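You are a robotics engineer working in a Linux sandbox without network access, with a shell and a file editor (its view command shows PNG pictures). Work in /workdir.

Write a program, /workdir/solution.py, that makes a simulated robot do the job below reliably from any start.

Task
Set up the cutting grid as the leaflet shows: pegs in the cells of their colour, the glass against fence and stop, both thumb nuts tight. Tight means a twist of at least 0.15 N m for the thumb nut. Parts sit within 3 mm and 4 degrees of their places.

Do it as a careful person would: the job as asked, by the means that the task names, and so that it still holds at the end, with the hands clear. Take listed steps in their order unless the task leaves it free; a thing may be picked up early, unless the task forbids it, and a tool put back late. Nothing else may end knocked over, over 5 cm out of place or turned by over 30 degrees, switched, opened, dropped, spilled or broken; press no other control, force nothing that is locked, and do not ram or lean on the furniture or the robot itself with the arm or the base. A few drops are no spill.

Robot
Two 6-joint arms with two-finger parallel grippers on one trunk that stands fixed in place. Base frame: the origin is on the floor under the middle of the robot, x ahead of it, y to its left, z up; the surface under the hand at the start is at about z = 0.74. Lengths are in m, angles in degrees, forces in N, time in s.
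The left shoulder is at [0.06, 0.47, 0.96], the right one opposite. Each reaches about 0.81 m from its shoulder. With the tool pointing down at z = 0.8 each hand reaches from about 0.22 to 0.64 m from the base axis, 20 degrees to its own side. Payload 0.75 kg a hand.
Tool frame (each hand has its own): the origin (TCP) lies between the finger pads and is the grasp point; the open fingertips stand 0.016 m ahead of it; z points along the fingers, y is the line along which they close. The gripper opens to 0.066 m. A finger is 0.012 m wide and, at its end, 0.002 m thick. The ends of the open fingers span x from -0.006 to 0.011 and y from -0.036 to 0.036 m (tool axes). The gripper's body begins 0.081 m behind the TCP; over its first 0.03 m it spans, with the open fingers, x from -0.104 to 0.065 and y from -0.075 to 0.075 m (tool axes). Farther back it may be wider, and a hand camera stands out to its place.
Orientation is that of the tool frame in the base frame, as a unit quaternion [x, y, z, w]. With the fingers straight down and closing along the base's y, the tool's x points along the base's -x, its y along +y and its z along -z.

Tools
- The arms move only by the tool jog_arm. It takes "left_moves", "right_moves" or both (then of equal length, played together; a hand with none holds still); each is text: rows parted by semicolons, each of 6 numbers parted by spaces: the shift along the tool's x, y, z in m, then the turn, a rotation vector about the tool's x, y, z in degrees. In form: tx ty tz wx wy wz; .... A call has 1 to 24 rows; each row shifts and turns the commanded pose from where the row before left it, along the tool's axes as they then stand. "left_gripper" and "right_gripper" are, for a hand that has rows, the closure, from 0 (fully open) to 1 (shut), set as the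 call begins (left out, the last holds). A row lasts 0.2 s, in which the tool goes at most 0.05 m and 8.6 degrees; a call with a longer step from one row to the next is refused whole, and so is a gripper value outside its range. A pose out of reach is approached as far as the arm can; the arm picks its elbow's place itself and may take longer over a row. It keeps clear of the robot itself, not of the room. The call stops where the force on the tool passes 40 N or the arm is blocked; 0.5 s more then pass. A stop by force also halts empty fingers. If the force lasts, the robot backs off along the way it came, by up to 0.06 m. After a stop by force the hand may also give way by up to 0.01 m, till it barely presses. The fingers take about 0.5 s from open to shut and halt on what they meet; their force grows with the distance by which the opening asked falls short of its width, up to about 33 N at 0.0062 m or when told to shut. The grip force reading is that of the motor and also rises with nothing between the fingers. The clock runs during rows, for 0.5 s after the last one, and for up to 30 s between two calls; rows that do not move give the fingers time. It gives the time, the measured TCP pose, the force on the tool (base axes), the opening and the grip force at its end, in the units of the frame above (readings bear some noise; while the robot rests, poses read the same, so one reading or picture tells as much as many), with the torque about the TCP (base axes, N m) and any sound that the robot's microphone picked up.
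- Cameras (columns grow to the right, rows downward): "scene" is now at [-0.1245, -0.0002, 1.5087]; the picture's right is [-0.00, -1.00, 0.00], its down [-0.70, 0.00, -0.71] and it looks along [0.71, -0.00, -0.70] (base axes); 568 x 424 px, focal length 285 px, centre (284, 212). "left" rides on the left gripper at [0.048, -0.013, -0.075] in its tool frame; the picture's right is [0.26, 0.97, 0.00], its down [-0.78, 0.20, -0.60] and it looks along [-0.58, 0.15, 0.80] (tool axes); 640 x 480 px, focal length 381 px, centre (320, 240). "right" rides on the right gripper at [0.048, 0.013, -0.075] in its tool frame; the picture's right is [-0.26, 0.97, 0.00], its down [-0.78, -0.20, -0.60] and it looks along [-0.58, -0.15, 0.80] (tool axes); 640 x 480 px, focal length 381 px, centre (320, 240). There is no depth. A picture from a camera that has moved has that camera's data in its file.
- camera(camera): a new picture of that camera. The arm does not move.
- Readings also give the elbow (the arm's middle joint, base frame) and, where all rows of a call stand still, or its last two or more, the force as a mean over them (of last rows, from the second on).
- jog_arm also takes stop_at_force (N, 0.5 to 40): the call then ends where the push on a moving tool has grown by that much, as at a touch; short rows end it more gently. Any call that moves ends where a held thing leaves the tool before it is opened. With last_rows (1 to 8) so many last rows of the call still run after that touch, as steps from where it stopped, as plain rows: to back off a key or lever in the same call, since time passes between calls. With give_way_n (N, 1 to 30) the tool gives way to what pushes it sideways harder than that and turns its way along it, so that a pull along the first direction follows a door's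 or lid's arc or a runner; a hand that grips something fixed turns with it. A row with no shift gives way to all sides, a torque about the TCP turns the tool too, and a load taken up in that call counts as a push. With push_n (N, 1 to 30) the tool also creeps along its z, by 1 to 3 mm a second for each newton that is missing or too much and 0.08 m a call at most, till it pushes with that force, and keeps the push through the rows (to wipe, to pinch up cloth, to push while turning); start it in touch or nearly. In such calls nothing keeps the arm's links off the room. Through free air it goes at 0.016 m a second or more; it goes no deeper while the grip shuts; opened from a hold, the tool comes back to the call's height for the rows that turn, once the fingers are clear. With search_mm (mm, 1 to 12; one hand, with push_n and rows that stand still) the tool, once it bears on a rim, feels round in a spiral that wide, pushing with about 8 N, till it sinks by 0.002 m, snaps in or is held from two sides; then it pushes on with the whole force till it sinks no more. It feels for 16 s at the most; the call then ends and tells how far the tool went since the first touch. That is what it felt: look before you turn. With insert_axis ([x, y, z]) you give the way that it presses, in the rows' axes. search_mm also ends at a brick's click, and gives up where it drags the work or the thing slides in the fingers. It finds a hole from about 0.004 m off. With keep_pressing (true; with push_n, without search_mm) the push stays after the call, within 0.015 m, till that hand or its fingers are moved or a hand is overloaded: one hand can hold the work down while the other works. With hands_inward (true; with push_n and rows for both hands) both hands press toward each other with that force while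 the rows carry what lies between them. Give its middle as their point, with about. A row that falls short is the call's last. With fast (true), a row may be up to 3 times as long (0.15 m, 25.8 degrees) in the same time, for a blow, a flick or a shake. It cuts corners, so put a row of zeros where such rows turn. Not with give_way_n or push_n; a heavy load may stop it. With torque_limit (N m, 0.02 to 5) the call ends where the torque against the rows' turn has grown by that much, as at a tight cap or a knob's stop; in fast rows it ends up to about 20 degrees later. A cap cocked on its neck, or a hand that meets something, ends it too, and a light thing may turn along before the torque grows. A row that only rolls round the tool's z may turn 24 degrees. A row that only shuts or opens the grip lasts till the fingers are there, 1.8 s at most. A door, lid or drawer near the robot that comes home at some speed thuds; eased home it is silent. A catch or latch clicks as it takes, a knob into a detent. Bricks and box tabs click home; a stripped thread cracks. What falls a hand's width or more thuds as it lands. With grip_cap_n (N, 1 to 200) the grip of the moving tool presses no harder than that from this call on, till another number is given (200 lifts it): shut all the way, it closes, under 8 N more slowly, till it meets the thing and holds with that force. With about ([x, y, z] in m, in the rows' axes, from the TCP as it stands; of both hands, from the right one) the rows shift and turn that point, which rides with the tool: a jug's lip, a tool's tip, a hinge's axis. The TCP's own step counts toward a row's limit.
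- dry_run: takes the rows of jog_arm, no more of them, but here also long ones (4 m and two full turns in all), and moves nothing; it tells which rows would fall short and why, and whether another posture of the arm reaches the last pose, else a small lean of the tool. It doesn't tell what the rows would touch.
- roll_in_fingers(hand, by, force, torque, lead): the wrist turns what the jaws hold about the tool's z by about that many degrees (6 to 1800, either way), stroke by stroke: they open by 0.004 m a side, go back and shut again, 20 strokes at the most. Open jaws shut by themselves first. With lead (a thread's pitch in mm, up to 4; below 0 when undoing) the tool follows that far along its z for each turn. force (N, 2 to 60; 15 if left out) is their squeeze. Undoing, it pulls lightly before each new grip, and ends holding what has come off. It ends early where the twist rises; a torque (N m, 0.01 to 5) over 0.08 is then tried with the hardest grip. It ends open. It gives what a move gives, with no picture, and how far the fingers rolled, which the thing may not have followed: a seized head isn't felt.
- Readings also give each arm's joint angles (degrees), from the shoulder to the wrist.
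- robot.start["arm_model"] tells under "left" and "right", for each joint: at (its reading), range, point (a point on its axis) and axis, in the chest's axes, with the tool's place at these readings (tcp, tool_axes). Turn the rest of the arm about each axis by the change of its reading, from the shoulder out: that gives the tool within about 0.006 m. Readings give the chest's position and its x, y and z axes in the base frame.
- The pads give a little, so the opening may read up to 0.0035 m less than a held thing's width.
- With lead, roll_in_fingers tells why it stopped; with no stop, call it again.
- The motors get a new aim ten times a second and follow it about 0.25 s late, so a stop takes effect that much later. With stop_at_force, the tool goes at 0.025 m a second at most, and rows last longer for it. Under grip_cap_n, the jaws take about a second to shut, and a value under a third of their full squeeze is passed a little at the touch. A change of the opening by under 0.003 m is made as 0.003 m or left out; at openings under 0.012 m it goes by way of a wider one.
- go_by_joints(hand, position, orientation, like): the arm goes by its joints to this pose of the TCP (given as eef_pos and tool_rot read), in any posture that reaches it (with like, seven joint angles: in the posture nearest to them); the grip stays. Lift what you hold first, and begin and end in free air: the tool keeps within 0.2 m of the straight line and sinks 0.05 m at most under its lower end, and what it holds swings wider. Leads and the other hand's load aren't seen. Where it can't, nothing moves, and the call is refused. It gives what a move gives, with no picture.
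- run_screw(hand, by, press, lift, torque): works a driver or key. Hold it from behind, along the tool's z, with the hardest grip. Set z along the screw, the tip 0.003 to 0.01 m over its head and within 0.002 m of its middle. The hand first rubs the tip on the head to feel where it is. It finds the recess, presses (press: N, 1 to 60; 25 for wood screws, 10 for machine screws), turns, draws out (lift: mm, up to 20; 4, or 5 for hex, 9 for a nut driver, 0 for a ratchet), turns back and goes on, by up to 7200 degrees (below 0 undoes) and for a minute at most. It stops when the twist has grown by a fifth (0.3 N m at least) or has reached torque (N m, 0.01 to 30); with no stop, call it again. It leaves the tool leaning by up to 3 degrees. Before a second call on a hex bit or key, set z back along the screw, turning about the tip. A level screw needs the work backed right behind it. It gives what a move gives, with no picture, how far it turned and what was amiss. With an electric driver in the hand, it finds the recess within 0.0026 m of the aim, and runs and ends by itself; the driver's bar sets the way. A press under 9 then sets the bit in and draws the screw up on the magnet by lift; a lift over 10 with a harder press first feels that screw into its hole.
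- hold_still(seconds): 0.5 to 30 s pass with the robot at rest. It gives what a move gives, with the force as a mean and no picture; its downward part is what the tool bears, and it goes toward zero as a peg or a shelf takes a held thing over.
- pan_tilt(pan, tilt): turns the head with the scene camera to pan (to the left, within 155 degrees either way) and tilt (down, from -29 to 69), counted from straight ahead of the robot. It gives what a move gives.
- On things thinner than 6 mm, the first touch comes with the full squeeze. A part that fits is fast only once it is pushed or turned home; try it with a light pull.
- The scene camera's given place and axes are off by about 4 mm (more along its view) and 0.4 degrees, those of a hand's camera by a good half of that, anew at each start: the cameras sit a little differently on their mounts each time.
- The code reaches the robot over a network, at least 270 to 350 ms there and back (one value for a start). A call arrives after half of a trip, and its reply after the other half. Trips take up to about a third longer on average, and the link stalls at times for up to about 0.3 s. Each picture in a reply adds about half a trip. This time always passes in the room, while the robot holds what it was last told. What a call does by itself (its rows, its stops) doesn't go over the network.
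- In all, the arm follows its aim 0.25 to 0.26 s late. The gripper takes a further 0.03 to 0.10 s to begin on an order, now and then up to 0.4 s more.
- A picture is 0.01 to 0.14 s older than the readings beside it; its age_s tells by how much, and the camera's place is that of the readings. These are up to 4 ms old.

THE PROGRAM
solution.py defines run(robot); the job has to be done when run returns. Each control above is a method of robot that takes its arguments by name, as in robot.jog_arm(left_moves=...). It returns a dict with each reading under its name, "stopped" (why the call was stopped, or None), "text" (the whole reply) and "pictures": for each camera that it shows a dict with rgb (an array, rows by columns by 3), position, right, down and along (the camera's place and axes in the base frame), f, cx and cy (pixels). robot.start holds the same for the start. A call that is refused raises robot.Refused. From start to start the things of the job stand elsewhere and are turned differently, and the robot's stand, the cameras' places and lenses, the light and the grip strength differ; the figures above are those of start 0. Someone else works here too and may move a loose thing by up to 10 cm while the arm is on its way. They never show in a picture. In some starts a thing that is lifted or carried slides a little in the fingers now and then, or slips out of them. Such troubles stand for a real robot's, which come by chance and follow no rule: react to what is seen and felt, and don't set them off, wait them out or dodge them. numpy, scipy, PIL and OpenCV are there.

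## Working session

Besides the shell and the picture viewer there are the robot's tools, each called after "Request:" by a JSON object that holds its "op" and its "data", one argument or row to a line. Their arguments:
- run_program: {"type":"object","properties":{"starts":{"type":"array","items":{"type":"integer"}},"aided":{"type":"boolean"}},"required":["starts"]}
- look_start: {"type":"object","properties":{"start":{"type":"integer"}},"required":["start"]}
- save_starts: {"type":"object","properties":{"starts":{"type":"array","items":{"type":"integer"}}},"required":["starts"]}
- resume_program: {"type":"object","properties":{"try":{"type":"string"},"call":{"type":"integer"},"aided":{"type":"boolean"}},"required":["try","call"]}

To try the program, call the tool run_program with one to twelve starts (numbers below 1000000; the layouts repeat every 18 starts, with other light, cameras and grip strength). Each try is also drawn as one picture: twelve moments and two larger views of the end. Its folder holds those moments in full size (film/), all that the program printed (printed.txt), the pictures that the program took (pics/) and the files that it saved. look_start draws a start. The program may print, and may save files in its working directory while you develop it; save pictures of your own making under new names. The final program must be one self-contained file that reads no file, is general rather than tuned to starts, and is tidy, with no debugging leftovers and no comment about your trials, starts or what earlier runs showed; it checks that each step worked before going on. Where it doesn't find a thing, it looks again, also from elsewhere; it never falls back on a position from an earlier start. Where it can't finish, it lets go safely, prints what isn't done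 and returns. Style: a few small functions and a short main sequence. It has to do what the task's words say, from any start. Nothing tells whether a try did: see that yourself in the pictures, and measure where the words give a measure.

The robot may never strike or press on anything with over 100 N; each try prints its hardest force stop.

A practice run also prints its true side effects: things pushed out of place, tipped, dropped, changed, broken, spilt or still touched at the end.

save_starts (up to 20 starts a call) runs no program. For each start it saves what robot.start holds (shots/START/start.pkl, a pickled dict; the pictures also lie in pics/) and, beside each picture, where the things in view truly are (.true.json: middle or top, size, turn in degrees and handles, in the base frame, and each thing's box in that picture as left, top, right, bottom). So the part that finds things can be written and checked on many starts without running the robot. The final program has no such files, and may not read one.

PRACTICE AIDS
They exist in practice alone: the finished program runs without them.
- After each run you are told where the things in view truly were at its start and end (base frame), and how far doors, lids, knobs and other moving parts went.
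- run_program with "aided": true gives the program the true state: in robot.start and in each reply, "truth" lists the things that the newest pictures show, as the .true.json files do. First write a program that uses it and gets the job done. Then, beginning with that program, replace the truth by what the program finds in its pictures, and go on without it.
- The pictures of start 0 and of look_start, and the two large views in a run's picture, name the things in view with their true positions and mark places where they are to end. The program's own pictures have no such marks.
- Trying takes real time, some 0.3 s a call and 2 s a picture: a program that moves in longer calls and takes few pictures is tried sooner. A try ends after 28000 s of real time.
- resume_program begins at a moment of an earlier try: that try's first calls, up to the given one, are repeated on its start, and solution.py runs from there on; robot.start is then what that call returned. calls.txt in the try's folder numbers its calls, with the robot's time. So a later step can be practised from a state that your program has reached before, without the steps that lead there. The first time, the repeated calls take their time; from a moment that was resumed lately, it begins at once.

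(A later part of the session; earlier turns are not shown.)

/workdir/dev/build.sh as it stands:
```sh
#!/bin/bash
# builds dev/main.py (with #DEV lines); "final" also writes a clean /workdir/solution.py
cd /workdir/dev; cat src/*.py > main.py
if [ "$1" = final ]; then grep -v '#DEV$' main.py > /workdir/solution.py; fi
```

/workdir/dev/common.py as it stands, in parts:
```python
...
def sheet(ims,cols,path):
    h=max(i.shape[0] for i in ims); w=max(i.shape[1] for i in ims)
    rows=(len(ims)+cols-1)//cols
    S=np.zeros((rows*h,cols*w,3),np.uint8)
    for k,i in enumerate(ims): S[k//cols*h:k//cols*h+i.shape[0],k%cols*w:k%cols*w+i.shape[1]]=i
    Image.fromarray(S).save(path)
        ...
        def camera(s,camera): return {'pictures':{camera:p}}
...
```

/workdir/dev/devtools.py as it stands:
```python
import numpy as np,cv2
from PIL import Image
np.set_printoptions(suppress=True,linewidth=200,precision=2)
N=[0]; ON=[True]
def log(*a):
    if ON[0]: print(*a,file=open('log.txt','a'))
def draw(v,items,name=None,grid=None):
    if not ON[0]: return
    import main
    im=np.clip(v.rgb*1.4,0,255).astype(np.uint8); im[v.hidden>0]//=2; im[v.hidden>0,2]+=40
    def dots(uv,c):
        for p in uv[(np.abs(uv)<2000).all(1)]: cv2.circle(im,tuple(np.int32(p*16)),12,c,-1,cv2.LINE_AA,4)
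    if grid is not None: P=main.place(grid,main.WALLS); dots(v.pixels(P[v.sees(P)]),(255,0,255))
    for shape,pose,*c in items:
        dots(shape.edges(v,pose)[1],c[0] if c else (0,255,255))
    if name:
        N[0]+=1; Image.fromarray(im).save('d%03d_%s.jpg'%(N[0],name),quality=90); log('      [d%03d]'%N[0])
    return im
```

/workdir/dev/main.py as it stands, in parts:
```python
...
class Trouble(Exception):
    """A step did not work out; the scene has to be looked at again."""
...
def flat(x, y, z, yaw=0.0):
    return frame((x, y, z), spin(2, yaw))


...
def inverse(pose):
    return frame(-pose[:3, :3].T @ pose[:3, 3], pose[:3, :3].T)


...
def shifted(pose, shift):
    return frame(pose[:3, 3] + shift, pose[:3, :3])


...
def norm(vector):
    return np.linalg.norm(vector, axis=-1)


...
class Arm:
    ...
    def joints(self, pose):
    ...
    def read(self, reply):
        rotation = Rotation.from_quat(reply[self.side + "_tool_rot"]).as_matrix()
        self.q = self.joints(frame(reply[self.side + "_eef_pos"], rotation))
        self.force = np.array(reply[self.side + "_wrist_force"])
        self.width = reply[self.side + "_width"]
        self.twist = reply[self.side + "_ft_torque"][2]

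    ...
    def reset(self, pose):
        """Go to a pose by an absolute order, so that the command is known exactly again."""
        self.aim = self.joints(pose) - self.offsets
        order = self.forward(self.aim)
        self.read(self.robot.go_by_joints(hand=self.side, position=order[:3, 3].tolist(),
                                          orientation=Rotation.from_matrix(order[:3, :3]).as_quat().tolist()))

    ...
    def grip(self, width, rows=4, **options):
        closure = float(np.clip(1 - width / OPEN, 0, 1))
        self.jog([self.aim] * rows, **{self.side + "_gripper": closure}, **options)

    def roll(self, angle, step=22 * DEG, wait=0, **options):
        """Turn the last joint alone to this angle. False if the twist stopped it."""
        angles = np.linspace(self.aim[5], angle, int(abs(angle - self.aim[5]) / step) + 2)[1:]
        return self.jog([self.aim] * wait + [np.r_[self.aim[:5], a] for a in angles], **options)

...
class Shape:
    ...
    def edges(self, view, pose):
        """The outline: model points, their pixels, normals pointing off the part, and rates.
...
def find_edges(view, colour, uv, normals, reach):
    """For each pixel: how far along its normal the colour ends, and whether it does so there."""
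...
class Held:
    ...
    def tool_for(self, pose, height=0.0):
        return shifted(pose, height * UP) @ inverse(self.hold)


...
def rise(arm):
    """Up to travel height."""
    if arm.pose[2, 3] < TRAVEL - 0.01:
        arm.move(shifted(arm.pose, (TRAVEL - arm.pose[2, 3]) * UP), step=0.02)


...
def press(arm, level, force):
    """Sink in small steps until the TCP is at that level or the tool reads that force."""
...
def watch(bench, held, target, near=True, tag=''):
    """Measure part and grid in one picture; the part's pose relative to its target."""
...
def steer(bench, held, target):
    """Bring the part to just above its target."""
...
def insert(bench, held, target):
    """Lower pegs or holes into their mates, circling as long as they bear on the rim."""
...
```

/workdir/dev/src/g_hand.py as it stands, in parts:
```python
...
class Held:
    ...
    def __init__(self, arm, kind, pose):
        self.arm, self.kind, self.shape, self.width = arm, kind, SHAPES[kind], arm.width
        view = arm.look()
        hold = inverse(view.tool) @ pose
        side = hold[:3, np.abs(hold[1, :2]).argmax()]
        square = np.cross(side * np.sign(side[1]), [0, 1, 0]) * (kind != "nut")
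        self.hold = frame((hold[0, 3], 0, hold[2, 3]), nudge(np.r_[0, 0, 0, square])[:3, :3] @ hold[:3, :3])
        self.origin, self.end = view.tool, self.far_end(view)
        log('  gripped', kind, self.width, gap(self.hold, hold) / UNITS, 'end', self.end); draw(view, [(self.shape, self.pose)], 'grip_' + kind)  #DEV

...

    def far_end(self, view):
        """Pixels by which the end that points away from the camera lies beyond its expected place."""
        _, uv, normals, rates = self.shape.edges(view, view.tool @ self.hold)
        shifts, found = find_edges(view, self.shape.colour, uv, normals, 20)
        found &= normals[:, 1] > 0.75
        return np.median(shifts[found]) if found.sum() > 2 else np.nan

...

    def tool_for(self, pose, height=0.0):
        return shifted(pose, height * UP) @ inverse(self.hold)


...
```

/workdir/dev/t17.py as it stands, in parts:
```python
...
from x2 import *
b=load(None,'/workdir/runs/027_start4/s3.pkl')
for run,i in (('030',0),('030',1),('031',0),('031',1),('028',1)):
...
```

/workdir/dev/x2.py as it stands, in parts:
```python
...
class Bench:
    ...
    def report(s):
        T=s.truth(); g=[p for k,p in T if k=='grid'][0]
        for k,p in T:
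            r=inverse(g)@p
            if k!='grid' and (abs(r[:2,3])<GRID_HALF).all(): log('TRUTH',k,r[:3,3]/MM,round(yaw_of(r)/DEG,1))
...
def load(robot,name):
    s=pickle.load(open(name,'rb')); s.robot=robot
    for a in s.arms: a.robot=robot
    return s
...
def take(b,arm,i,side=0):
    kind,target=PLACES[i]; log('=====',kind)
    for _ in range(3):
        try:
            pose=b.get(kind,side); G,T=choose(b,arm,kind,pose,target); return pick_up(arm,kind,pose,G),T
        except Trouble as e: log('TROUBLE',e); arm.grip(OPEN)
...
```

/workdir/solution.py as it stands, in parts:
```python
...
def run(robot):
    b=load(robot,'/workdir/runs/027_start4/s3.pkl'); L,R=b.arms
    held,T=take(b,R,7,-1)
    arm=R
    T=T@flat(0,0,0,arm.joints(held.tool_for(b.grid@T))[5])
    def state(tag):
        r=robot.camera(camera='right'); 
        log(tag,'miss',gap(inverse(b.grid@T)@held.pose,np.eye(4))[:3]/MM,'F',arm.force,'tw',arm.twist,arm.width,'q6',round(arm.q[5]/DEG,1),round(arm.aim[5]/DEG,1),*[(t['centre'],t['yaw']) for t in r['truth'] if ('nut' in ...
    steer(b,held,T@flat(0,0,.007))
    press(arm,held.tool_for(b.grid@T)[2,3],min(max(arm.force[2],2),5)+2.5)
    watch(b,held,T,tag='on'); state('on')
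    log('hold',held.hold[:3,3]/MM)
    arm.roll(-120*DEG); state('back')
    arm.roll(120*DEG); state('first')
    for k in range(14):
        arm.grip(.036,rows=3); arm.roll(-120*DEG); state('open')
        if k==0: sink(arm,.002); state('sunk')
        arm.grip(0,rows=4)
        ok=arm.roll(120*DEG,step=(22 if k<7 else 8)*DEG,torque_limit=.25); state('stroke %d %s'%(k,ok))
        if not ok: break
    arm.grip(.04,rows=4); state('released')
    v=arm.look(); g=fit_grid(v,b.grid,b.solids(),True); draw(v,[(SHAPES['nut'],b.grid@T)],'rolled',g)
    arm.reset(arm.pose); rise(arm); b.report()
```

```bash
cd /workdir/dev; W=230 ./lg 032
```

```text
===== nut
  locate nut 0.54 0.7 [ -9.99  -3.26   0.    -0.     0.   -15.52]
  locate nut 0.99 0.96 [ 0.36 -0.61  0.    0.   -0.   -0.34]
  at grasp [-0.12  1.09  0.49  0.56 -0.35  0.24] [-2.1 -0.1  4.7]
  cross grip True 0.027
  gripped nut 0.027 [0.   0.68 0.   0.   0.   0.  ] end 1.2307983189821243
  in hand nut 0.027 -0.04
  in hand nut 0.027 -0.13
   grid fit 299 299 misfit 0.0 [-0.   0.1 -0.1  0.1  0.3  0. ]
  wide miss [-1.11  1.17 32.09 -0.25  0.07  0.06] [ -5.7 -12.9   0.2]
  in hand nut 0.027 0.94
   grid fit 178 178 misfit 0.0 [ 0.   0.2  0.2  0.   0.  -0. ]
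  hover miss [ 1.89  0.08  8.27  0.18 -0.37  0.04] [0.9 3.6 4.7]
  in hand nut 0.027 0.5
   grid fit 220 220 misfit 0.0 [ 0. -0. -0.  0. -0. -0.]
  low miss [-0.51  0.41  1.98  0.37  0.06 -0.33] [-1.1 -1.5  2.8]
  in hand nut 0.027 0.56
   grid fit 210 210 misfit 0.0 [-0.1 -0.2 -0.1 -0.   0.   0. ]
  low miss [-0.78  0.61  1.07  0.41  0.16 -0.31] [-3.5 -7.2  1.3]
  in hand nut 0.027 0.71
   grid fit 175 176 misfit 0.0 [ 0.2 -0.  -0.1 -0.  -0.  -0. ]
  low miss [ 0.02  0.38  0.86  0.36 -0.04  0.07] [-0.6 -0.9  3.3]
   press 6.3 [-0.4 -1.3  3.7]
   press 5.6 [-0.4 -1.1  7.7]
  in hand nut 0.027 0.77
   grid fit 195 196 misfit 0.0 [-0.3 -0.1 -0.   0.   0.   0. ]
  on miss [ 1.28  0.01  5.44  0.28 -0.36  0.03] [-0.4 -1.1  7.7]
on miss [1.28 0.01 5.44] F [-0.4 -1.1  7.7] tw -0.09 0.027 q6 2.9 2.8 ([0.371, -0.064, 0.748], -92.0) ([0.37, -0.064, 0.767], 88.0) ([0.29, -0.061, 0.788], 106.0)
hold [ 0.58  0.   20.95]
back miss [ 0.41 -7.69  4.12] F [-1.8 -5.3 -1. ] tw 0.01 0.0 q6 -119.4 -119.4 ([0.361, -0.058, 0.748], -92.0) ([0.359, -0.058, 0.768], 88.0) ([0.276, -0.056, 0.789], 101.0)
first miss [ 0.24 -7.65  4.51] F [1.3 0.6 1.9] tw 0.04 0.0 q6 119.4 120.0 ([0.36, -0.054, 0.748], -92.0) ([0.36, -0.052, 0.769], 86.0) ([0.28, -0.045, 0.79], 109.0)
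open miss [ 1.36 -6.83  4.9 ] F [-0.3  0.2  0.2] tw 0.03 0.036 q6 -119.3 -120.0 ([0.348, -0.082, 0.748], -86.0) ([0.348, -0.083, 0.767], 94.0) ([0.267, -0.088, 0.788], 80.0)
sunk miss [ 1.88 -7.13  4.67] F [2.  5.2 0.5] tw 0.02 0.036 q6 -119.9 -120.0 ([0.348, -0.082, 0.748], -86.0) ([0.348, -0.083, 0.767], 94.0) ([0.267, -0.088, 0.788], 80.0)
stroke 0 True miss [ 2.2  -6.83  4.02] F [0.6 0.1 0.6] tw -0.01 0.0 q6 119.5 120.0 ([0.348, -0.082, 0.748], -86.0) ([0.348, -0.083, 0.767], 94.0) ([0.267, -0.088, 0.788], 80.0)
open miss [ 2.12 -7.14  3.85] F [-1.  -1.6  2.5] tw 0.0 0.036 q6 -119.1 -120.0 ([0.348, -0.085, 0.748], -86.0) ([0.349, -0.086, 0.767], 95.0) ([0.268, -0.092, 0.788], 45.0)
stroke 1 True miss [ 1.75 -5.87  3.67] F [-2.7 -5.7  0.2] tw 0.02 0.0 q6 119.4 120.0 ([0.348, -0.085, 0.748], -86.0) ([0.349, -0.086, 0.767], 95.0) ([0.268, -0.092, 0.788], 45.0)
open miss [ 1.28 -6.58  3.72] F [-1.7 -3.4  1.4] tw -0.01 0.036 q6 -119.1 -120.0 ([0.348, -0.085, 0.748], -86.0) ([0.349, -0.086, 0.767], 95.0) ([0.268, -0.092, 0.788], 45.0)
stroke 2 True miss [ 2.14 -6.18  3.47] F [0.  0.2 0.5] tw -0.07 0.0 q6 119.6 120.0 ([0.348, -0.085, 0.748], -86.0) ([0.349, -0.086, 0.767], 95.0) ([0.268, -0.092, 0.788], 45.0)
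open miss [ 1.36 -7.9   3.47] F [1.2 4.  0.3] tw 0.05 0.036 q6 -119.2 -120.0 ([0.348, -0.085, 0.748], -86.0) ([0.349, -0.086, 0.767], 95.0) ([0.268, -0.092, 0.788], 39.0)
stroke 3 True miss [ 1.42 -6.12  3.19] F [-2.5 -3.9 -0.7] tw 0.03 0.0 q6 119.4 120.0 ([0.348, -0.085, 0.748], -86.0) ([0.349, -0.086, 0.767], 95.0) ([0.268, -0.092, 0.788], 39.0)
open miss [ 1.11 -7.7   3.28] F [1.9 3.2 1.1] tw -0.02 0.036 q6 -119.0 -120.0 ([0.348, -0.085, 0.748], -86.0) ([0.349, -0.086, 0.767], 95.0) ([0.268, -0.092, 0.788], 39.0)
stroke 4 True miss [ 1.74 -6.76  3.07] F [0.7 0.4 0.5] tw 0.06 0.0 q6 119.5 120.0 ([0.348, -0.085, 0.748], -86.0) ([0.349, -0.086, 0.767], 95.0) ([0.268, -0.092, 0.788], 39.0)
open miss [ 0.84 -7.53  2.9 ] F [ 0.7 -2.4 -1.5] tw 0.04 0.036 q6 -119.1 -120.0 ([0.348, -0.085, 0.748], -86.0) ([0.349, -0.086, 0.767], 95.0) ([0.268, -0.092, 0.788], 37.0)
stroke 5 True miss [ 1.31 -6.22  2.89] F [-1.9 -4.4 -0.2] tw 0.09 0.0 q6 119.5 120.0 ([0.348, -0.085, 0.748], -86.0) ([0.349, -0.086, 0.767], 95.0) ([0.268, -0.092, 0.788], 37.0)
open miss [ 1.44 -7.75  2.81] F [ 2.6  6.3 -0.4] tw 0.0 0.036 q6 -119.1 -120.0 ([0.348, -0.085, 0.748], -86.0) ([0.349, -0.086, 0.767], 95.0) ([0.268, -0.092, 0.788], 37.0)
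stroke 6 True miss [ 1.06 -6.48  2.68] F [-1.7 -3.  -0.1] tw -0.05 0.0 q6 119.8 120.0 ([0.348, -0.085, 0.748], -86.0) ([0.349, -0.086, 0.767], 95.0) ([0.268, -0.092, 0.788], 37.0)
open miss [ 0.9  -7.71  2.89] F [1.9 4.3 0.1] tw -0.06 0.036 q6 -118.8 -120.0 ([0.348, -0.085, 0.748], -86.0) ([0.349, -0.086, 0.767], 95.0) ([0.268, -0.092, 0.788], 36.0)
stroke 7 True miss [ 1.1  -7.04  2.68] F [-0.4 -1.6  0.4] tw 0.09 0.0 q6 120.0 120.0 ([0.348, -0.085, 0.748], -86.0) ([0.349, -0.086, 0.767], 95.0) ([0.268, -0.092, 0.788], 36.0)
open miss [ 0.95 -7.44  2.8 ] F [ 0.2 -0.8  0.8] tw -0.06 0.036 q6 -119.2 -120.0 ([0.348, -0.085, 0.748], -86.0) ([0.349, -0.086, 0.767], 95.0) ([0.268, -0.092, 0.788], 30.0)
stroke 8 True miss [ 1.48 -6.45  1.86] F [ 1.2  1.2 -0.4] tw 0.06 0.0 q6 119.9 120.0 ([0.348, -0.085, 0.748], -86.0) ([0.349, -0.086, 0.767], 95.0) ([0.268, -0.092, 0.788], 30.0)
open miss [ 0.46 -7.41  2.2 ] F [-3.1 -5.1 -0.7] tw 0.08 0.036 q6 -119.0 -120.0 ([0.348, -0.085, 0.748], -86.0) ([0.349, -0.086, 0.767], 95.0) ([0.268, -0.092, 0.788], 28.0)
stroke 9 True miss [ 1.58 -5.82  2.52] F [0.1 1.6 0.1] tw 0.05 0.0 q6 119.7 120.0 ([0.348, -0.085, 0.748], -86.0) ([0.349, -0.086, 0.767], 95.0) ([0.268, -0.092, 0.788], 28.0)
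open miss [ 1.14 -6.86  2.5 ] F [-1.5 -3.4  0.1] tw 0.0 0.036 q6 -119.0 -120.0 ([0.348, -0.085, 0.748], -86.0) ([0.349, -0.086, 0.767], 95.0) ([0.268, -0.092, 0.788], 20.0)
stroke 10 True miss [ 1.42 -6.27  2.51] F [2.1 4.1 1.1] tw -0.06 0.0 q6 120.1 120.0 ([0.348, -0.085, 0.748], -86.0) ([0.349, -0.086, 0.767], 95.0) ([0.268, -0.092, 0.788], 20.0)
open miss [ 1.01 -7.32  2.28] F [-0.3  2.   0.3] tw -0.01 0.036 q6 -119.1 -120.0 ([0.348, -0.085, 0.748], -86.0) ([0.349, -0.086, 0.767], 95.0) ([0.268, -0.092, 0.788], 20.0)
stroke 11 True miss [ 1.7  -6.36  2.1 ] F [-0.2 -0.8 -1. ] tw 0.0 0.0 q6 119.8 120.0 ([0.348, -0.085, 0.748], -86.0) ([0.349, -0.086, 0.767], 95.0) ([0.268, -0.092, 0.788], 20.0)
open miss [ 0.86 -7.61  2.2 ] F [1.4 4.3 0.9] tw 0.01 0.036 q6 -119.2 -120.0 ([0.348, -0.085, 0.748], -86.0) ([0.349, -0.086, 0.767], 95.0) ([0.268, -0.092, 0.788], 20.0)
stroke 12 True miss [ 1.85 -6.61  2.29] F [ 0.4 -1.2 -0.6] tw -0.01 0.0 q6 119.8 120.0 ([0.348, -0.085, 0.748], -86.0) ([0.349, -0.086, 0.767], 95.0) ([0.268, -0.092, 0.788], 20.0)
open miss [ 1.62 -6.85  2.38] F [-1.1 -1.2 -0.6] tw 0.05 0.036 q6 -119.2 -120.0 ([0.348, -0.085, 0.748], -86.0) ([0.349, -0.086, 0.767], 95.0) ([0.268, -0.092, 0.788], -3.0)
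stroke 13 True miss [ 1.58 -5.91  2.22] F [0.4 2.3 1.9] tw 0.04 0.0 q6 119.4 120.0 ([0.348, -0.085, 0.748], -86.0) ([0.349, -0.086, 0.767], 95.0) ([0.268, -0.092, 0.788], -3.0)
released miss [ 1.77 -6.12  2.42] F [-2.2 -4.3 -0.6] tw 0.06 0.0397 q6 119.8 120.0 ([0.348, -0.085, 0.748], -86.0) ([0.348, -0.086, 0.767], 95.0) ([0.267, -0.092, 0.788], -3.0)
   grid fit 355 412 misfit 0.0 [-23.3 -21.    0.4  -0.2  -0.3   5.9]
TRUTH fence [-80.37 -45.5  -10.  ] -180.0
TRUTH stop [-116.35   -0.89  -10.  ] 91.0
TRUTH foot [  1.33 -81.29 -10.  ] -0.0
TRUTH bar [ 1.   -0.07  4.  ] -89.0
TRUTH nut [  1.33 -81.29  24.  ] 83.0
```

```bash
cd /workdir/dev; grep -n "" ../runs/032_start4/jog.txt | sed -n '20,32p' | cut -c1-330; python - <<'E'
from common import *
import glob
fs=sorted(glob.glob('/workdir/runs/032_start4/pics/*right.png')); print([f[-13:-10] for f in fs[:16]])
sheet([cv2.resize(np.array(Image.open(f).convert('RGB')),None,fx=.75,fy=.75) for f in fs[9:17]],4,'v.png')
E
```

```text
20:right 3 aim [62.8  45.3  79.02 -2.26 50.87  3.  ] lag [ 0.01 -0.15 -0.78  0.13  0.08 -0.4 ] [284.3 -64.8 803.2] [-3.5 -7.2  1.3] 0.06 0.027 {} None []
21:right 3 aim [62.8  45.3  79.02 -2.31 50.62  2.73] lag [ 0.   -0.18 -0.75  0.01 -0.   -0.23] [284.5 -64.1 803.1] [-0.6 -0.9  3.3] -0.04 0.027 {} None []
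22:right 4 aim [62.8  45.62 79.11 -2.33 50.21  2.75] lag [-0.02 -0.02 -0.79  0.05  0.13 -0.28] [284.7 -63.5 801.2] [-0.4 -1.3  3.7] 0.02 0.027 {} None []
23:right 4 aim [62.8  45.95 79.19 -2.34 49.81  2.78] lag [-0.05  0.25 -0.75  0.   -0.02 -0.27] [284.7 -62.9 800.6] [-0.4 -1.1  7.7] -0.09 0.027 {} None []
24:right 6 aim [  62.8    45.95   79.19   -2.34   49.81 -120.  ] lag [ 0.58  0.03 -0.7   0.31  0.67 -0.64] [290.9 -64.  799. ] [-1.8 -5.3 -1. ] 0.01 0.0 {} stopped in row 6 (right hand): the held thing left the tool; the commanded pose is now the measured one ['stopped in row 6 (right hand): the held thing left the tool; the com
25:right 11 aim [ 62.21  45.92  79.89  -2.65  49.14 120.  ] lag [ 0.11  0.04  0.02  0.06 -0.09  0.63] [291.8 -64.6 799.4] [1.3 0.6 1.9] 0.04 0.0 {} None []
26:right 3 aim [ 62.21  45.92  79.89  -2.65  49.14 120.  ] lag [ 0.1   0.11 -0.11 -0.19  0.08 -0.06] [291.1 -64.3 799.4] [-1.  -3.4 -0.6] -0.01 0.036 {'right_gripper': 0.4545454545454546} None []
27:right 11 aim [  62.21   45.92   79.89   -2.65   49.14 -120.  ] lag [-0.13  0.08  0.03 -0.06 -0.01 -0.73] [290.1 -63.1 799.8] [-0.3  0.2  0.2] 0.03 0.036 {} None []
28:right 4 aim [  62.21   46.14   79.93   -2.66   48.87 -119.98] lag [-0.06  0.31  0.   -0.25 -0.   -0.08] [290.4 -62.7 799.6] [2.  5.2 0.5] 0.02 0.036 {} None []
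29:right 4 aim [  62.21   46.14   79.93   -2.66   48.87 -119.98] lag [-0.05  0.33 -0.1  -0.24  0.08 -0.08] [290.3 -63.  799.3] [0.7 1.8 0.7] 0.0 0.0 {'right_gripper': 1.0} None []
30:right 11 aim [ 62.21  46.14  79.93  -2.66  48.87 120.  ] lag [-0.06  0.28 -0.09 -0.06  0.23  0.46] [290.9 -62.8 798.9] [0.6 0.1 0.6] -0.01 0.0 {'torque_limit': 0.25} None []
31:right 3 aim [ 62.21  46.14  79.93  -2.66  48.87 120.  ] lag [-0.08  0.22 -0.04 -0.02  0.11 -0.2 ] [290.7 -63.  798.7] [1.5 2.4 1.3] 0.03 0.036 {'right_gripper': 0.4545454545454546} None []
32:right 11 aim [  62.21   46.14   79.93   -2.66   48.87 -120.  ] lag [-0.14  0.21 -0.   -0.06  0.14 -0.88] [290.3 -62.4 798.7] [-1.  -1.6  2.5] 0.0 0.036 {} None []
['431', '433', '443', '445', '449', '452', '455', '457', '459', '462', '463', '465', '467', '470', '472', '475']
```

View /workdir/dev/v.png

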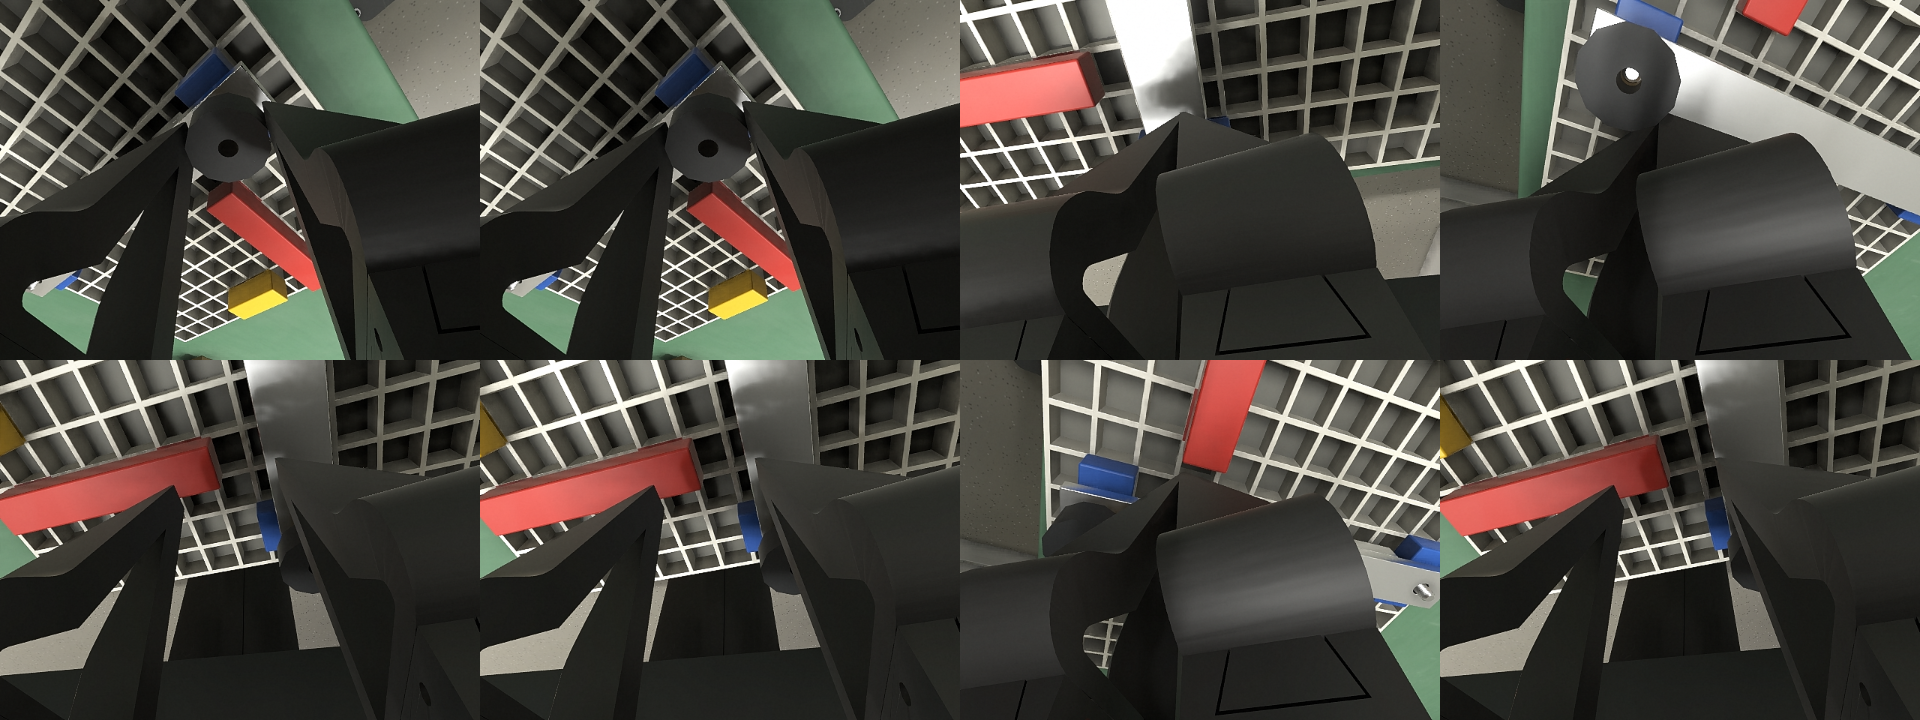

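```bash
cd /workdir/dev; python - <<'E'
p='../solution.py'; s=open(p).read()
s=s.replace("    arm.roll(-120*DEG); state('back')\n    arm.roll(120*DEG); state('first')","    arm.roll(arm.aim[5]+30*DEG,step=6*DEG); state('30')\n    arm.roll(arm.aim[5]+90*DEG,step=12*DEG); state('first'); top=arm.aim[5]\n    if arm.width<.02: return")
s=s.replace("arm.roll(-120*DEG)","arm.roll(top-240*DEG)").replace("arm.roll(120*DEG,step=(22 if k<7 else 8)*DEG","arm.roll(top,step=(15 if k<7 else 8)*DEG")
s=s.replace("if not ok: break","if not ok or arm.width<.02: break")
open(p,'w').write(s)
E
```

```text
(no output)
```

Request:
{"op": "resume_program", "data": {
  "try": "027_start4",
  "call": 375,
  "aided": true
}}

```text
start 4: the program ran to its end; ended at 876 s after 94 calls; force stops 0; side effects: none; picture: runs/033_start4/film.png
truly, at the start (base frame, m): waffle cutting grid middle [0.402, -0.096, 0.748], turned -94.0 degrees; squaring fence middle [0.443, 0.325, 0.752], turned 139.0 degrees; glass stop middle [0.46, 0.143, 0.753], turned -167.0 degrees; bar foot middle [0.37, 0.182, 0.757], turned -91.0 degrees; bar foot middle [0.31, -0.416, 0.757], turned -27.0 degrees; long teal glass strip middle [0.556, 0.21, 0.759], turned -90.0 degrees; guide bar middle [0.54, -0.361, 0.747], turned 28.0 degrees; thumb nut middle [0.433, -0.283, 0.748], turned -176.0 degrees; thumb nut middle [0.326, -0.297, 0.748], turned 140.0 degrees; strip rest middle [0.556, 0.21, 0.749], turned -90.0 degrees
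truly, at the end (base frame, m): waffle cutting grid middle [0.371, -0.068, 0.748], turned -91.0 degrees; squaring fence middle [0.327, 0.014, 0.758], turned 89.0 degrees; glass stop middle [0.373, 0.049, 0.759], turned -91.0 degrees; long teal glass strip middle [0.556, 0.208, 0.759], turned -91.0 degrees; guide bar middle [0.372, -0.069, 0.767], turned 89.0 degrees; thumb nut middle [0.433, -0.283, 0.748], turned -176.0 degrees; thumb nut middle [0.29, -0.067, 0.783], turned 128.0 degrees
```

```bash
cd /workdir/dev; W=230 ./lg 033 | tail -n +22 | sed 's/0\.748\]//; s/(\[0\.3[0-9]*, -0\.0[0-9]*, 0\.767\], [0-9.]*)//'
```

```text
   grid fit 157 157 misfit 0.0 [ 0.  -0.  -0.1 -0.  -0.  -0. ]
  on miss [-0.12  0.17  5.51  0.12  0.02  0.04] [0.9 2.7 6.1]
on miss [-0.12  0.17  5.51] F [0.9 2.7 6.1] tw -0.03 0.027 q6 0.8 1.1 ([0.371, -0.064, , -92.0)  ([0.291, -0.061, 0.788], 108.0)
hold [ 0.22  0.   19.6 ]
30 miss [-0.5   0.18  5.49] F [-4.4 -4.7  3.8] tw 0.07 0.027 q6 30.4 31.1 ([0.371, -0.064, , -92.0)  ([0.291, -0.062, 0.788], 79.0)
first miss [-0.02 -0.12  5.38] F [0.6 3.2 3.4] tw -0.01 0.027 q6 120.5 121.1 ([0.371, -0.064, , -91.0)  ([0.29, -0.063, 0.788], -11.0)
open miss [-2.33 -0.38  2.57] F [-0.6 -0.4  2.1] tw 0.04 0.036 q6 -118.5 -118.9 ([0.371, -0.064, , -91.0)  ([0.29, -0.063, 0.788], -11.0)
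sunk miss [-2.18 -0.48  2.25] F [-2.6 -3.4  3.1] tw 0.0 0.036 q6 -119.1 -118.9 ([0.371, -0.064, , -91.0)  ([0.29, -0.063, 0.788], -11.0)
stroke 0 True miss [-0.67  0.41  1.24] F [1.3 4.9 5.5] tw 0.0 0.0252 q6 120.5 121.1 ([0.371, -0.065, , -91.0)  ([0.29, -0.063, 0.787], 104.0)
open miss [-2.24 -0.77  0.43] F [-1.  -1.6  1.8] tw 0.05 0.0362 q6 -118.4 -118.9 ([0.371, -0.065, , -91.0)  ([0.29, -0.063, 0.787], 105.0)
stroke 1 True miss [-1.09  0.57  0.57] F [1.4 5.5 1.8] tw 0.04 0.0252 q6 120.3 121.1 ([0.371, -0.066, , -91.0)  ([0.29, -0.064, 0.786], -127.0)
open miss [-2.26 -0.91 -0.22] F [-1.1 -2.1  1.6] tw 0.02 0.0362 q6 -118.9 -118.9 ([0.371, -0.066, , -91.0)  ([0.29, -0.065, 0.786], -126.0)
stroke 2 True miss [-1.53  0.22 -0.5 ] F [1.5 4.1 0.9] tw -0.02 0.0267 q6 120.5 121.1 ([0.371, -0.066, , -91.0)  ([0.29, -0.064, 0.786], -5.0)
open miss [-2.56 -0.15 -0.88] F [-2.7 -3.7  1.6] tw 0.06 0.0357 q6 -118.5 -118.9 ([0.371, -0.066, , -91.0)  ([0.29, -0.065, 0.786], -5.0)
stroke 3 True miss [-2.17 -0.3  -1.07] F [-3.  -8.6 -0.1] tw 0.02 0.0267 q6 120.3 121.1 ([0.371, -0.066, , -91.0)  ([0.29, -0.064, 0.786], 115.0)
open miss [-3.26 -0.96 -1.08] F [0.8 0.7 0.2] tw -0.05 0.0357 q6 -118.2 -118.9 ([0.371, -0.066, , -91.0)  ([0.29, -0.064, 0.785], 116.0)
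stroke 4 True miss [-1.88  0.26 -1.51] F [-0.2 -0.8  0.5] tw 0.07 0.0252 q6 120.5 121.1 ([0.371, -0.066, , -91.0)  ([0.291, -0.065, 0.785], -123.0)
open miss [-2.3  -0.44 -1.8 ] F [0.8 2.3 1.2] tw 0.01 0.036 q6 -118.4 -118.9 ([0.371, -0.066, , -91.0)  ([0.29, -0.065, 0.784], -123.0)
stroke 5 True miss [-2.24  0.66 -2.18] F [-0.7 -1.   0.5] tw -0.04 0.0252 q6 120.7 121.1 ([0.371, -0.067, , -91.0)  ([0.29, -0.066, 0.784], 8.0)
open miss [-3.27 -0.98 -2.08] F [3.9 5.  0.3] tw -0.02 0.0362 q6 -118.0 -118.9 ([0.371, -0.067, , -91.0)  ([0.29, -0.066, 0.784], 8.0)
stroke 6 True miss [-2.14  1.37 -2.15] F [0.2 3.  0.5] tw -0.01 0.0252 q6 120.7 121.1 ([0.371, -0.068, , -91.0)  ([0.29, -0.067, 0.784], 140.0)
open miss [-3.93 -0.25 -2.35] F [-2.8 -4.1  0.6] tw -0.08 0.0362 q6 -118.1 -118.9 ([0.371, -0.068, , -91.0)  ([0.29, -0.067, 0.783], 140.0)
stroke 7 False miss [-3.74 -0.14 -2.36] F [-3.1 -2.7 -0.2] tw 0.02 0.0267 q6 -99.5 -99.5 ([0.371, -0.068, , -91.0) ([0.372, -0.069, 0.768], 89.0) ([0.29, -0.065, 0.784], 128.0)
released miss [-3.88 -0.12 -2.34] F [-2.1 -4.   0.3] tw 0.02 0.0397 q6 -99.5 -99.5 ([0.371, -0.068, , -91.0)  ([0.29, -0.067, 0.783], 128.0)
   grid fit 61 71 misfit 0.0 [ 0.4 -4.1  0.2 -0.2 -0.2  0.4]
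TRUTH fence [-81.22 -45.42 -10.  ] 180.0
TRUTH stop [-117.02   -0.04  -10.  ] 90.0
TRUTH foot [  0.41 -81.01 -10.  ] 1.0
TRUTH bar [0.98 1.02 4.  ] -90.0
TRUTH nut [  0.41 -81.01  19.  ] -141.0
```

```bash
cd /workdir/dev; cat > ../solution.py <<'E'
import sys; sys.path.insert(0,'/workdir/dev')
from x2 import *
def run(robot):
    b=load(robot,'/workdir/runs/027_start4/s3.pkl'); L,R=b.arms
    held,T=take(b,R,6,1)
    arm=R
    T=T@flat(0,0,0,arm.joints(held.tool_for(b.grid@T))[5]+60*DEG)
    def state(tag):
        r=robot.camera(camera='right'); 
        log(tag,'miss',gap(inverse(b.grid@T)@held.pose,np.eye(4))[:3]/MM,'F',arm.force,'tw',arm.twist,arm.width,'q6',round(arm.q[5]/DEG,1),round(arm.aim[5]/DEG,1),*[(t['centre'],t['yaw']) for t in r['truth'] if ('nut' in t['name'] and t['centre'][2]>.76) or 'waffle' in t['name']])
    steer(b,held,T@flat(0,0,.007))
    press(arm,held.tool_for(b.grid@T)[2,3],min(max(arm.force[2],2),5)+2.5)
    watch(b,held,T,tag='on'); state('on')
    log('hold',held.hold[:3,3]/MM)
    goal=arm.joints(shifted(arm.pose,-.001*UP))-arm.offsets
    top=arm.aim[5]+180*DEG
    arm.roll(top,step=10*DEG); state('first')
    if arm.width<.02: return
    def regrip(a):
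        arm.grip(.036,rows=3); arm.roll(a); state('open')
        aim=arm.aim+np.r_[.7*(goal-arm.q)[:5],0]
        arm.jog([aim]*5,right_gripper=1.0)
    for k in range(14):
        regrip(top-240*DEG)
        ok=arm.roll(top,step=10.1*DEG,torque_limit=.2); state('stroke %d %s'%(k,ok))
        if not ok or arm.width<.02: break
    regrip(arm.aim[5]-30*DEG)
    for k in range(16):
        arm.roll(arm.aim[5]+1.5*DEG); arm.jog([arm.aim]*4); state('tight')
    arm.grip(.04,rows=4); state('released')
    arm.reset(arm.pose); rise(arm); b.report()
E
```

```text
(no output)
```

Request:
{"op": "resume_program", "data": {
  "try": "027_start4",
  "call": 375,
  "aided": true
}}

```text
start 4: the program crashed; ended at 752 s after 22 calls; force stops 0; side effects: cg nut0 is still touched; picture: runs/034_start4/film.png
truly, at the start (base frame, m): waffle cutting grid middle [0.402, -0.096, 0.748], turned -94.0 degrees; squaring fence middle [0.443, 0.325, 0.752], turned 139.0 degrees; glass stop middle [0.46, 0.143, 0.753], turned -167.0 degrees; bar foot middle [0.37, 0.182, 0.757], turned -91.0 degrees; bar foot middle [0.31, -0.416, 0.757], turned -27.0 degrees; long teal glass strip middle [0.556, 0.21, 0.759], turned -90.0 degrees; guide bar middle [0.54, -0.361, 0.747], turned 28.0 degrees; thumb nut middle [0.433, -0.283, 0.748], turned -176.0 degrees; thumb nut middle [0.326, -0.297, 0.748], turned 140.0 degrees; strip rest middle [0.556, 0.21, 0.749], turned -90.0 degrees
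truly, at the end (base frame, m): waffle cutting grid middle [0.371, -0.064, 0.748], turned -92.0 degrees; squaring fence middle [0.328, 0.018, 0.758], turned 88.0 degrees; glass stop middle [0.374, 0.053, 0.759], turned -92.0 degrees; bar foot middle [0.29, -0.062, 0.763], turned -91.0 degrees; bar foot middle [0.452, -0.066, 0.763], turned 89.0 degrees; long teal glass strip middle [0.556, 0.208, 0.759], turned -91.0 degrees; guide bar middle [0.37, -0.064, 0.767], turned 89.0 degrees; thumb nut middle [0.452, -0.069, 0.822], turned -28.0 degrees; thumb nut middle [0.326, -0.297, 0.748], turned 140.0 degrees; cutting grid leaflet middle [0.757, 0.005, 0.873], turned -75.0 degrees; strip rest middle [0.556, 0.209, 0.749], turned -90.0 degrees
Traceback (most recent call last):
  File "solution.py", line 11, in run
    steer(b,held,T@flat(0,0,.007))
    ~~~~~^^^^^^^^^^^^^^^^^^^^^^^^^
  File "/workdir/dev/main.py", line 828, in steer
    watch(bench, held, target, near=False, tag='wide')
    ~~~~~^^^^^^^^^^^^^^^^^^^^^^^^^^^^^^^^^^^^^^^^^^^^^
  File "/workdir/dev/main.py", line 812, in watch
    view = held.look()
  File "/workdir/dev/main.py", line 662, in look
    raise Trouble(f"the {self.kind} has slipped in the fingers")
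main.Trouble: the nut has slipped in the fingers
```

```bash
cd /workdir/dev; W=230 ./lg 034 | grep -v "in hand\|grid fit" | sed 's/0\.748\]//'
```

```text
===== nut
  locate nut 0.58 0.71 [-9.36 -4.15  0.   -0.    0.   13.47]
  locate nut 0.98 0.9 [ 0.24 -0.08  0.    0.   -0.   -0.44]
  at grasp [-0.22  0.    0.36  0.09  0.12 -0.12] [1.9 1.  4.4]
  cross grip True 0.027
  gripped nut 0.027 [0.   0.15 0.   0.   0.   0.  ] end 1.4322508201003075
```

```bash
cd /workdir/dev; ./lg 034 | tail -n 3; cut -c1-200 ../runs/034_start4/jog.txt | tail -n 7; python - <<'E'
from common import *
import glob
ims=[np.array(Image.open(f)) for f in sorted(glob.glob('/workdir/runs/034_start4/d0*.jpg'))]
sheet([cv2.resize(i[60:300,180:440],None,fx=1.8,fy=1.8) for i in ims],4,'v.png')
E
```

```text
  gripped nut 0.027 [0.   0.15 0.   0.   0.   0.  ] end 1.4322508201003075
  in hand nut 0.027 -0.3
  in hand nut 0.027 5.79
right 4 aim [ 28.42  42.71  95.28  -1.67  38.   -18.39] lag [ 0.23 -0.26 -0.21  0.23 -0.09  0.02] [ 422.9 -288.1  760.8] [-1.4 -1.6  2.7] 0.0 0.036 {'right_gripper': 0.4545454545454546} None []
right 5 aim [28.42 42.71 95.28 -1.67 38.   71.61] lag [ 0.23 -0.25 -0.3  -0.09  0.12  0.84] [ 422.7 -287.5  760.5] [1.6 0.9 4. ] -0.03 0.036 {} None []
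right 6 aim [28.42 42.71 95.28 -1.67 38.   71.61] lag [ 0.22 -0.3  -0.28  0.06  0.06  0.24] [ 422.6 -287.8  760.2] [1.1 0.4 4.3] 0.03 0.027 {'right_gripper': 1.0} None []
right 7 aim [28.42 36.4  94.35 -1.67 42.51 71.61] lag [ 0.22 -2.25 -0.76 -0.3   0.09  0.44] [ 423.6 -286.3  792.9] [-2.6 -1.5 -6.6] -0.04 0.027 {} None []
right 6 aim [28.42 30.65 92.48 -1.67 49.89 71.61] lag [ 0.2  -2.13 -0.93 -0.21  0.22  0.61] [ 424.4 -285.8  841.5] [-1.4  0.2 -7. ] -0.03 0.027 {} None []
right 26 aim [ 47.78  59.87  44.27  -2.61  70.94 -57.52] lag [ 0.29 -0.42 -0.94 -0.05  0.11 -0.15] [447.  -73.6 833.4] [-12.3 -15.9  -0.5] 0.02 0.027 {} None []
right 26 aim [ 47.78  59.87  44.27  -2.61  70.94 -57.52] lag [ 0.25 -0.46 -0.81 -0.06  0.02 -0.02] [446.9 -73.2 833.7] [-12.1 -14.2  -0.1] 0.0 0.027 {} None []
```

View /workdir/dev/v.png

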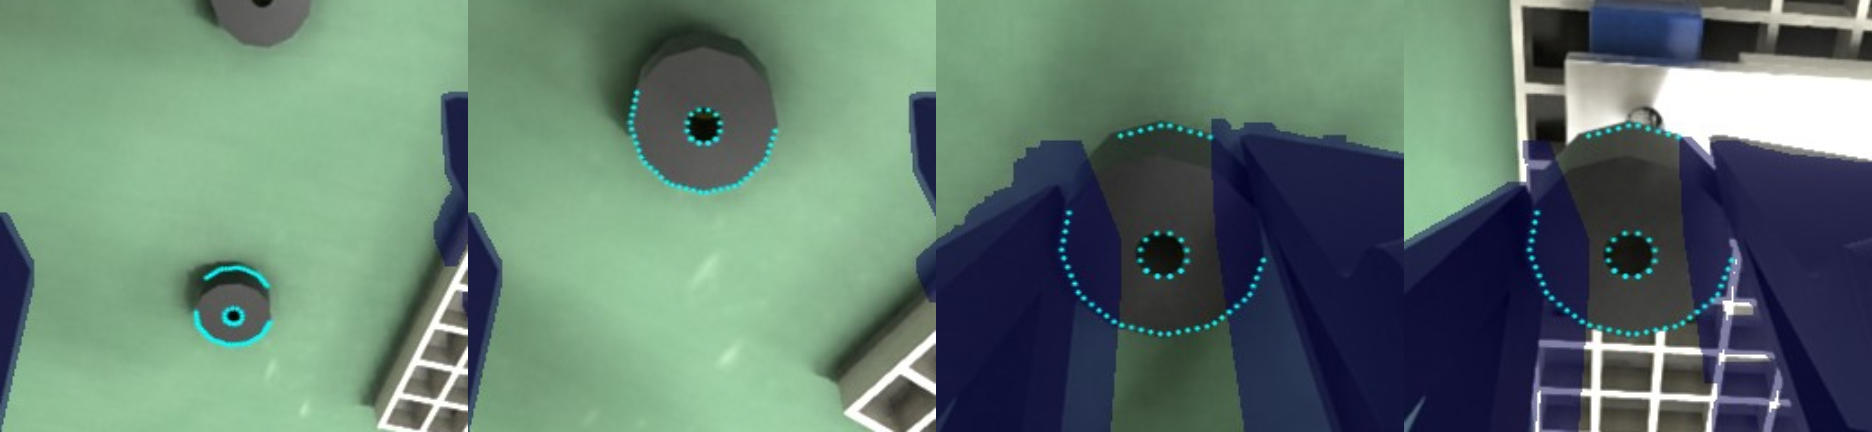

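```bash
cd /workdir/dev; python - <<'E'
p='src/g_hand.py'; s=open(p).read()
a=s.index('    def far_end(self'); b=s.index('    def tool_for(')
s=s[:a]+'''    def mark(self, view, around, reach):
        """Picture row, counted from where it belongs, of the part's far end or of the nut's hole."""
        points, uv, normals, _ = self.shape.edges(view, view.tool @ self.hold)
        chosen = (np.abs(normals[:, 1]) > 0.75) & (norm(points[:, :2]) < 0.005 if self.kind == "nut" else normals[:, 1] > 0)
        shifts, found = find_edges(view, self.shape.colour, uv[chosen] + [0, around], normals[chosen], reach)
        shifts = shifts[found] / normals[chosen][found, 1]
        return around + np.median(shifts) if len(shifts) > 0.4 * chosen.sum() else np.nan

    def look(self):
        """A new picture, after checking in it that the part has not slid."""
        view = self.arm.look()
        slide = 0 if np.isnan(self.row) else self.mark(view, self.row, 6) - self.row
        log('  in hand', self.kind, self.arm.width, round(slide, 2))  #DEV
        if abs(self.arm.width - self.width) > 0.003 or not abs(slide) < 4:
            draw(view, [(self.shape, self.pose)], 'slid_' + self.kind)  #DEV
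            raise Trouble(f"the {self.kind} has slipped in the fingers")
        return view

'''+s[b:]
s=s.replace("self.origin, self.end = view.tool, self.far_end(view)","self.origin, self.row = view.tool, self.mark(view, 0, 12)").replace("'end', self.end","'row', self.row")
open(p,'w').write(s)
E
./build.sh
```

```text
(no output)
```

Request:
{"op": "resume_program", "data": {
  "try": "027_start4",
  "call": 375,
  "aided": true
}}

```text
start 4: the program ran to its end; ended at 962 s after 152 calls; force stops 0; side effects: none; picture: runs/035_start4/film.png
truly, at the start (base frame, m): waffle cutting grid middle [0.402, -0.096, 0.748], turned -94.0 degrees; squaring fence middle [0.443, 0.325, 0.752], turned 139.0 degrees; glass stop middle [0.46, 0.143, 0.753], turned -167.0 degrees; bar foot middle [0.37, 0.182, 0.757], turned -91.0 degrees; bar foot middle [0.31, -0.416, 0.757], turned -27.0 degrees; long teal glass strip middle [0.556, 0.21, 0.759], turned -90.0 degrees; guide bar middle [0.54, -0.361, 0.747], turned 28.0 degrees; thumb nut middle [0.433, -0.283, 0.748], turned -176.0 degrees; thumb nut middle [0.326, -0.297, 0.748], turned 140.0 degrees; strip rest middle [0.556, 0.21, 0.749], turned -90.0 degrees
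truly, at the end (base frame, m): waffle cutting grid middle [0.371, -0.063, 0.748], turned -92.0 degrees; squaring fence middle [0.329, 0.019, 0.758], turned 88.0 degrees; glass stop middle [0.375, 0.054, 0.759], turned -92.0 degrees; bar foot middle [0.29, -0.06, 0.763], turned -92.0 degrees; long teal glass strip middle [0.556, 0.208, 0.759], turned -91.0 degrees; guide bar middle [0.371, -0.063, 0.767], turned 88.0 degrees; thumb nut middle [0.452, -0.065, 0.782], turned -68.0 degrees; thumb nut middle [0.326, -0.297, 0.748], turned 140.0 degrees
```

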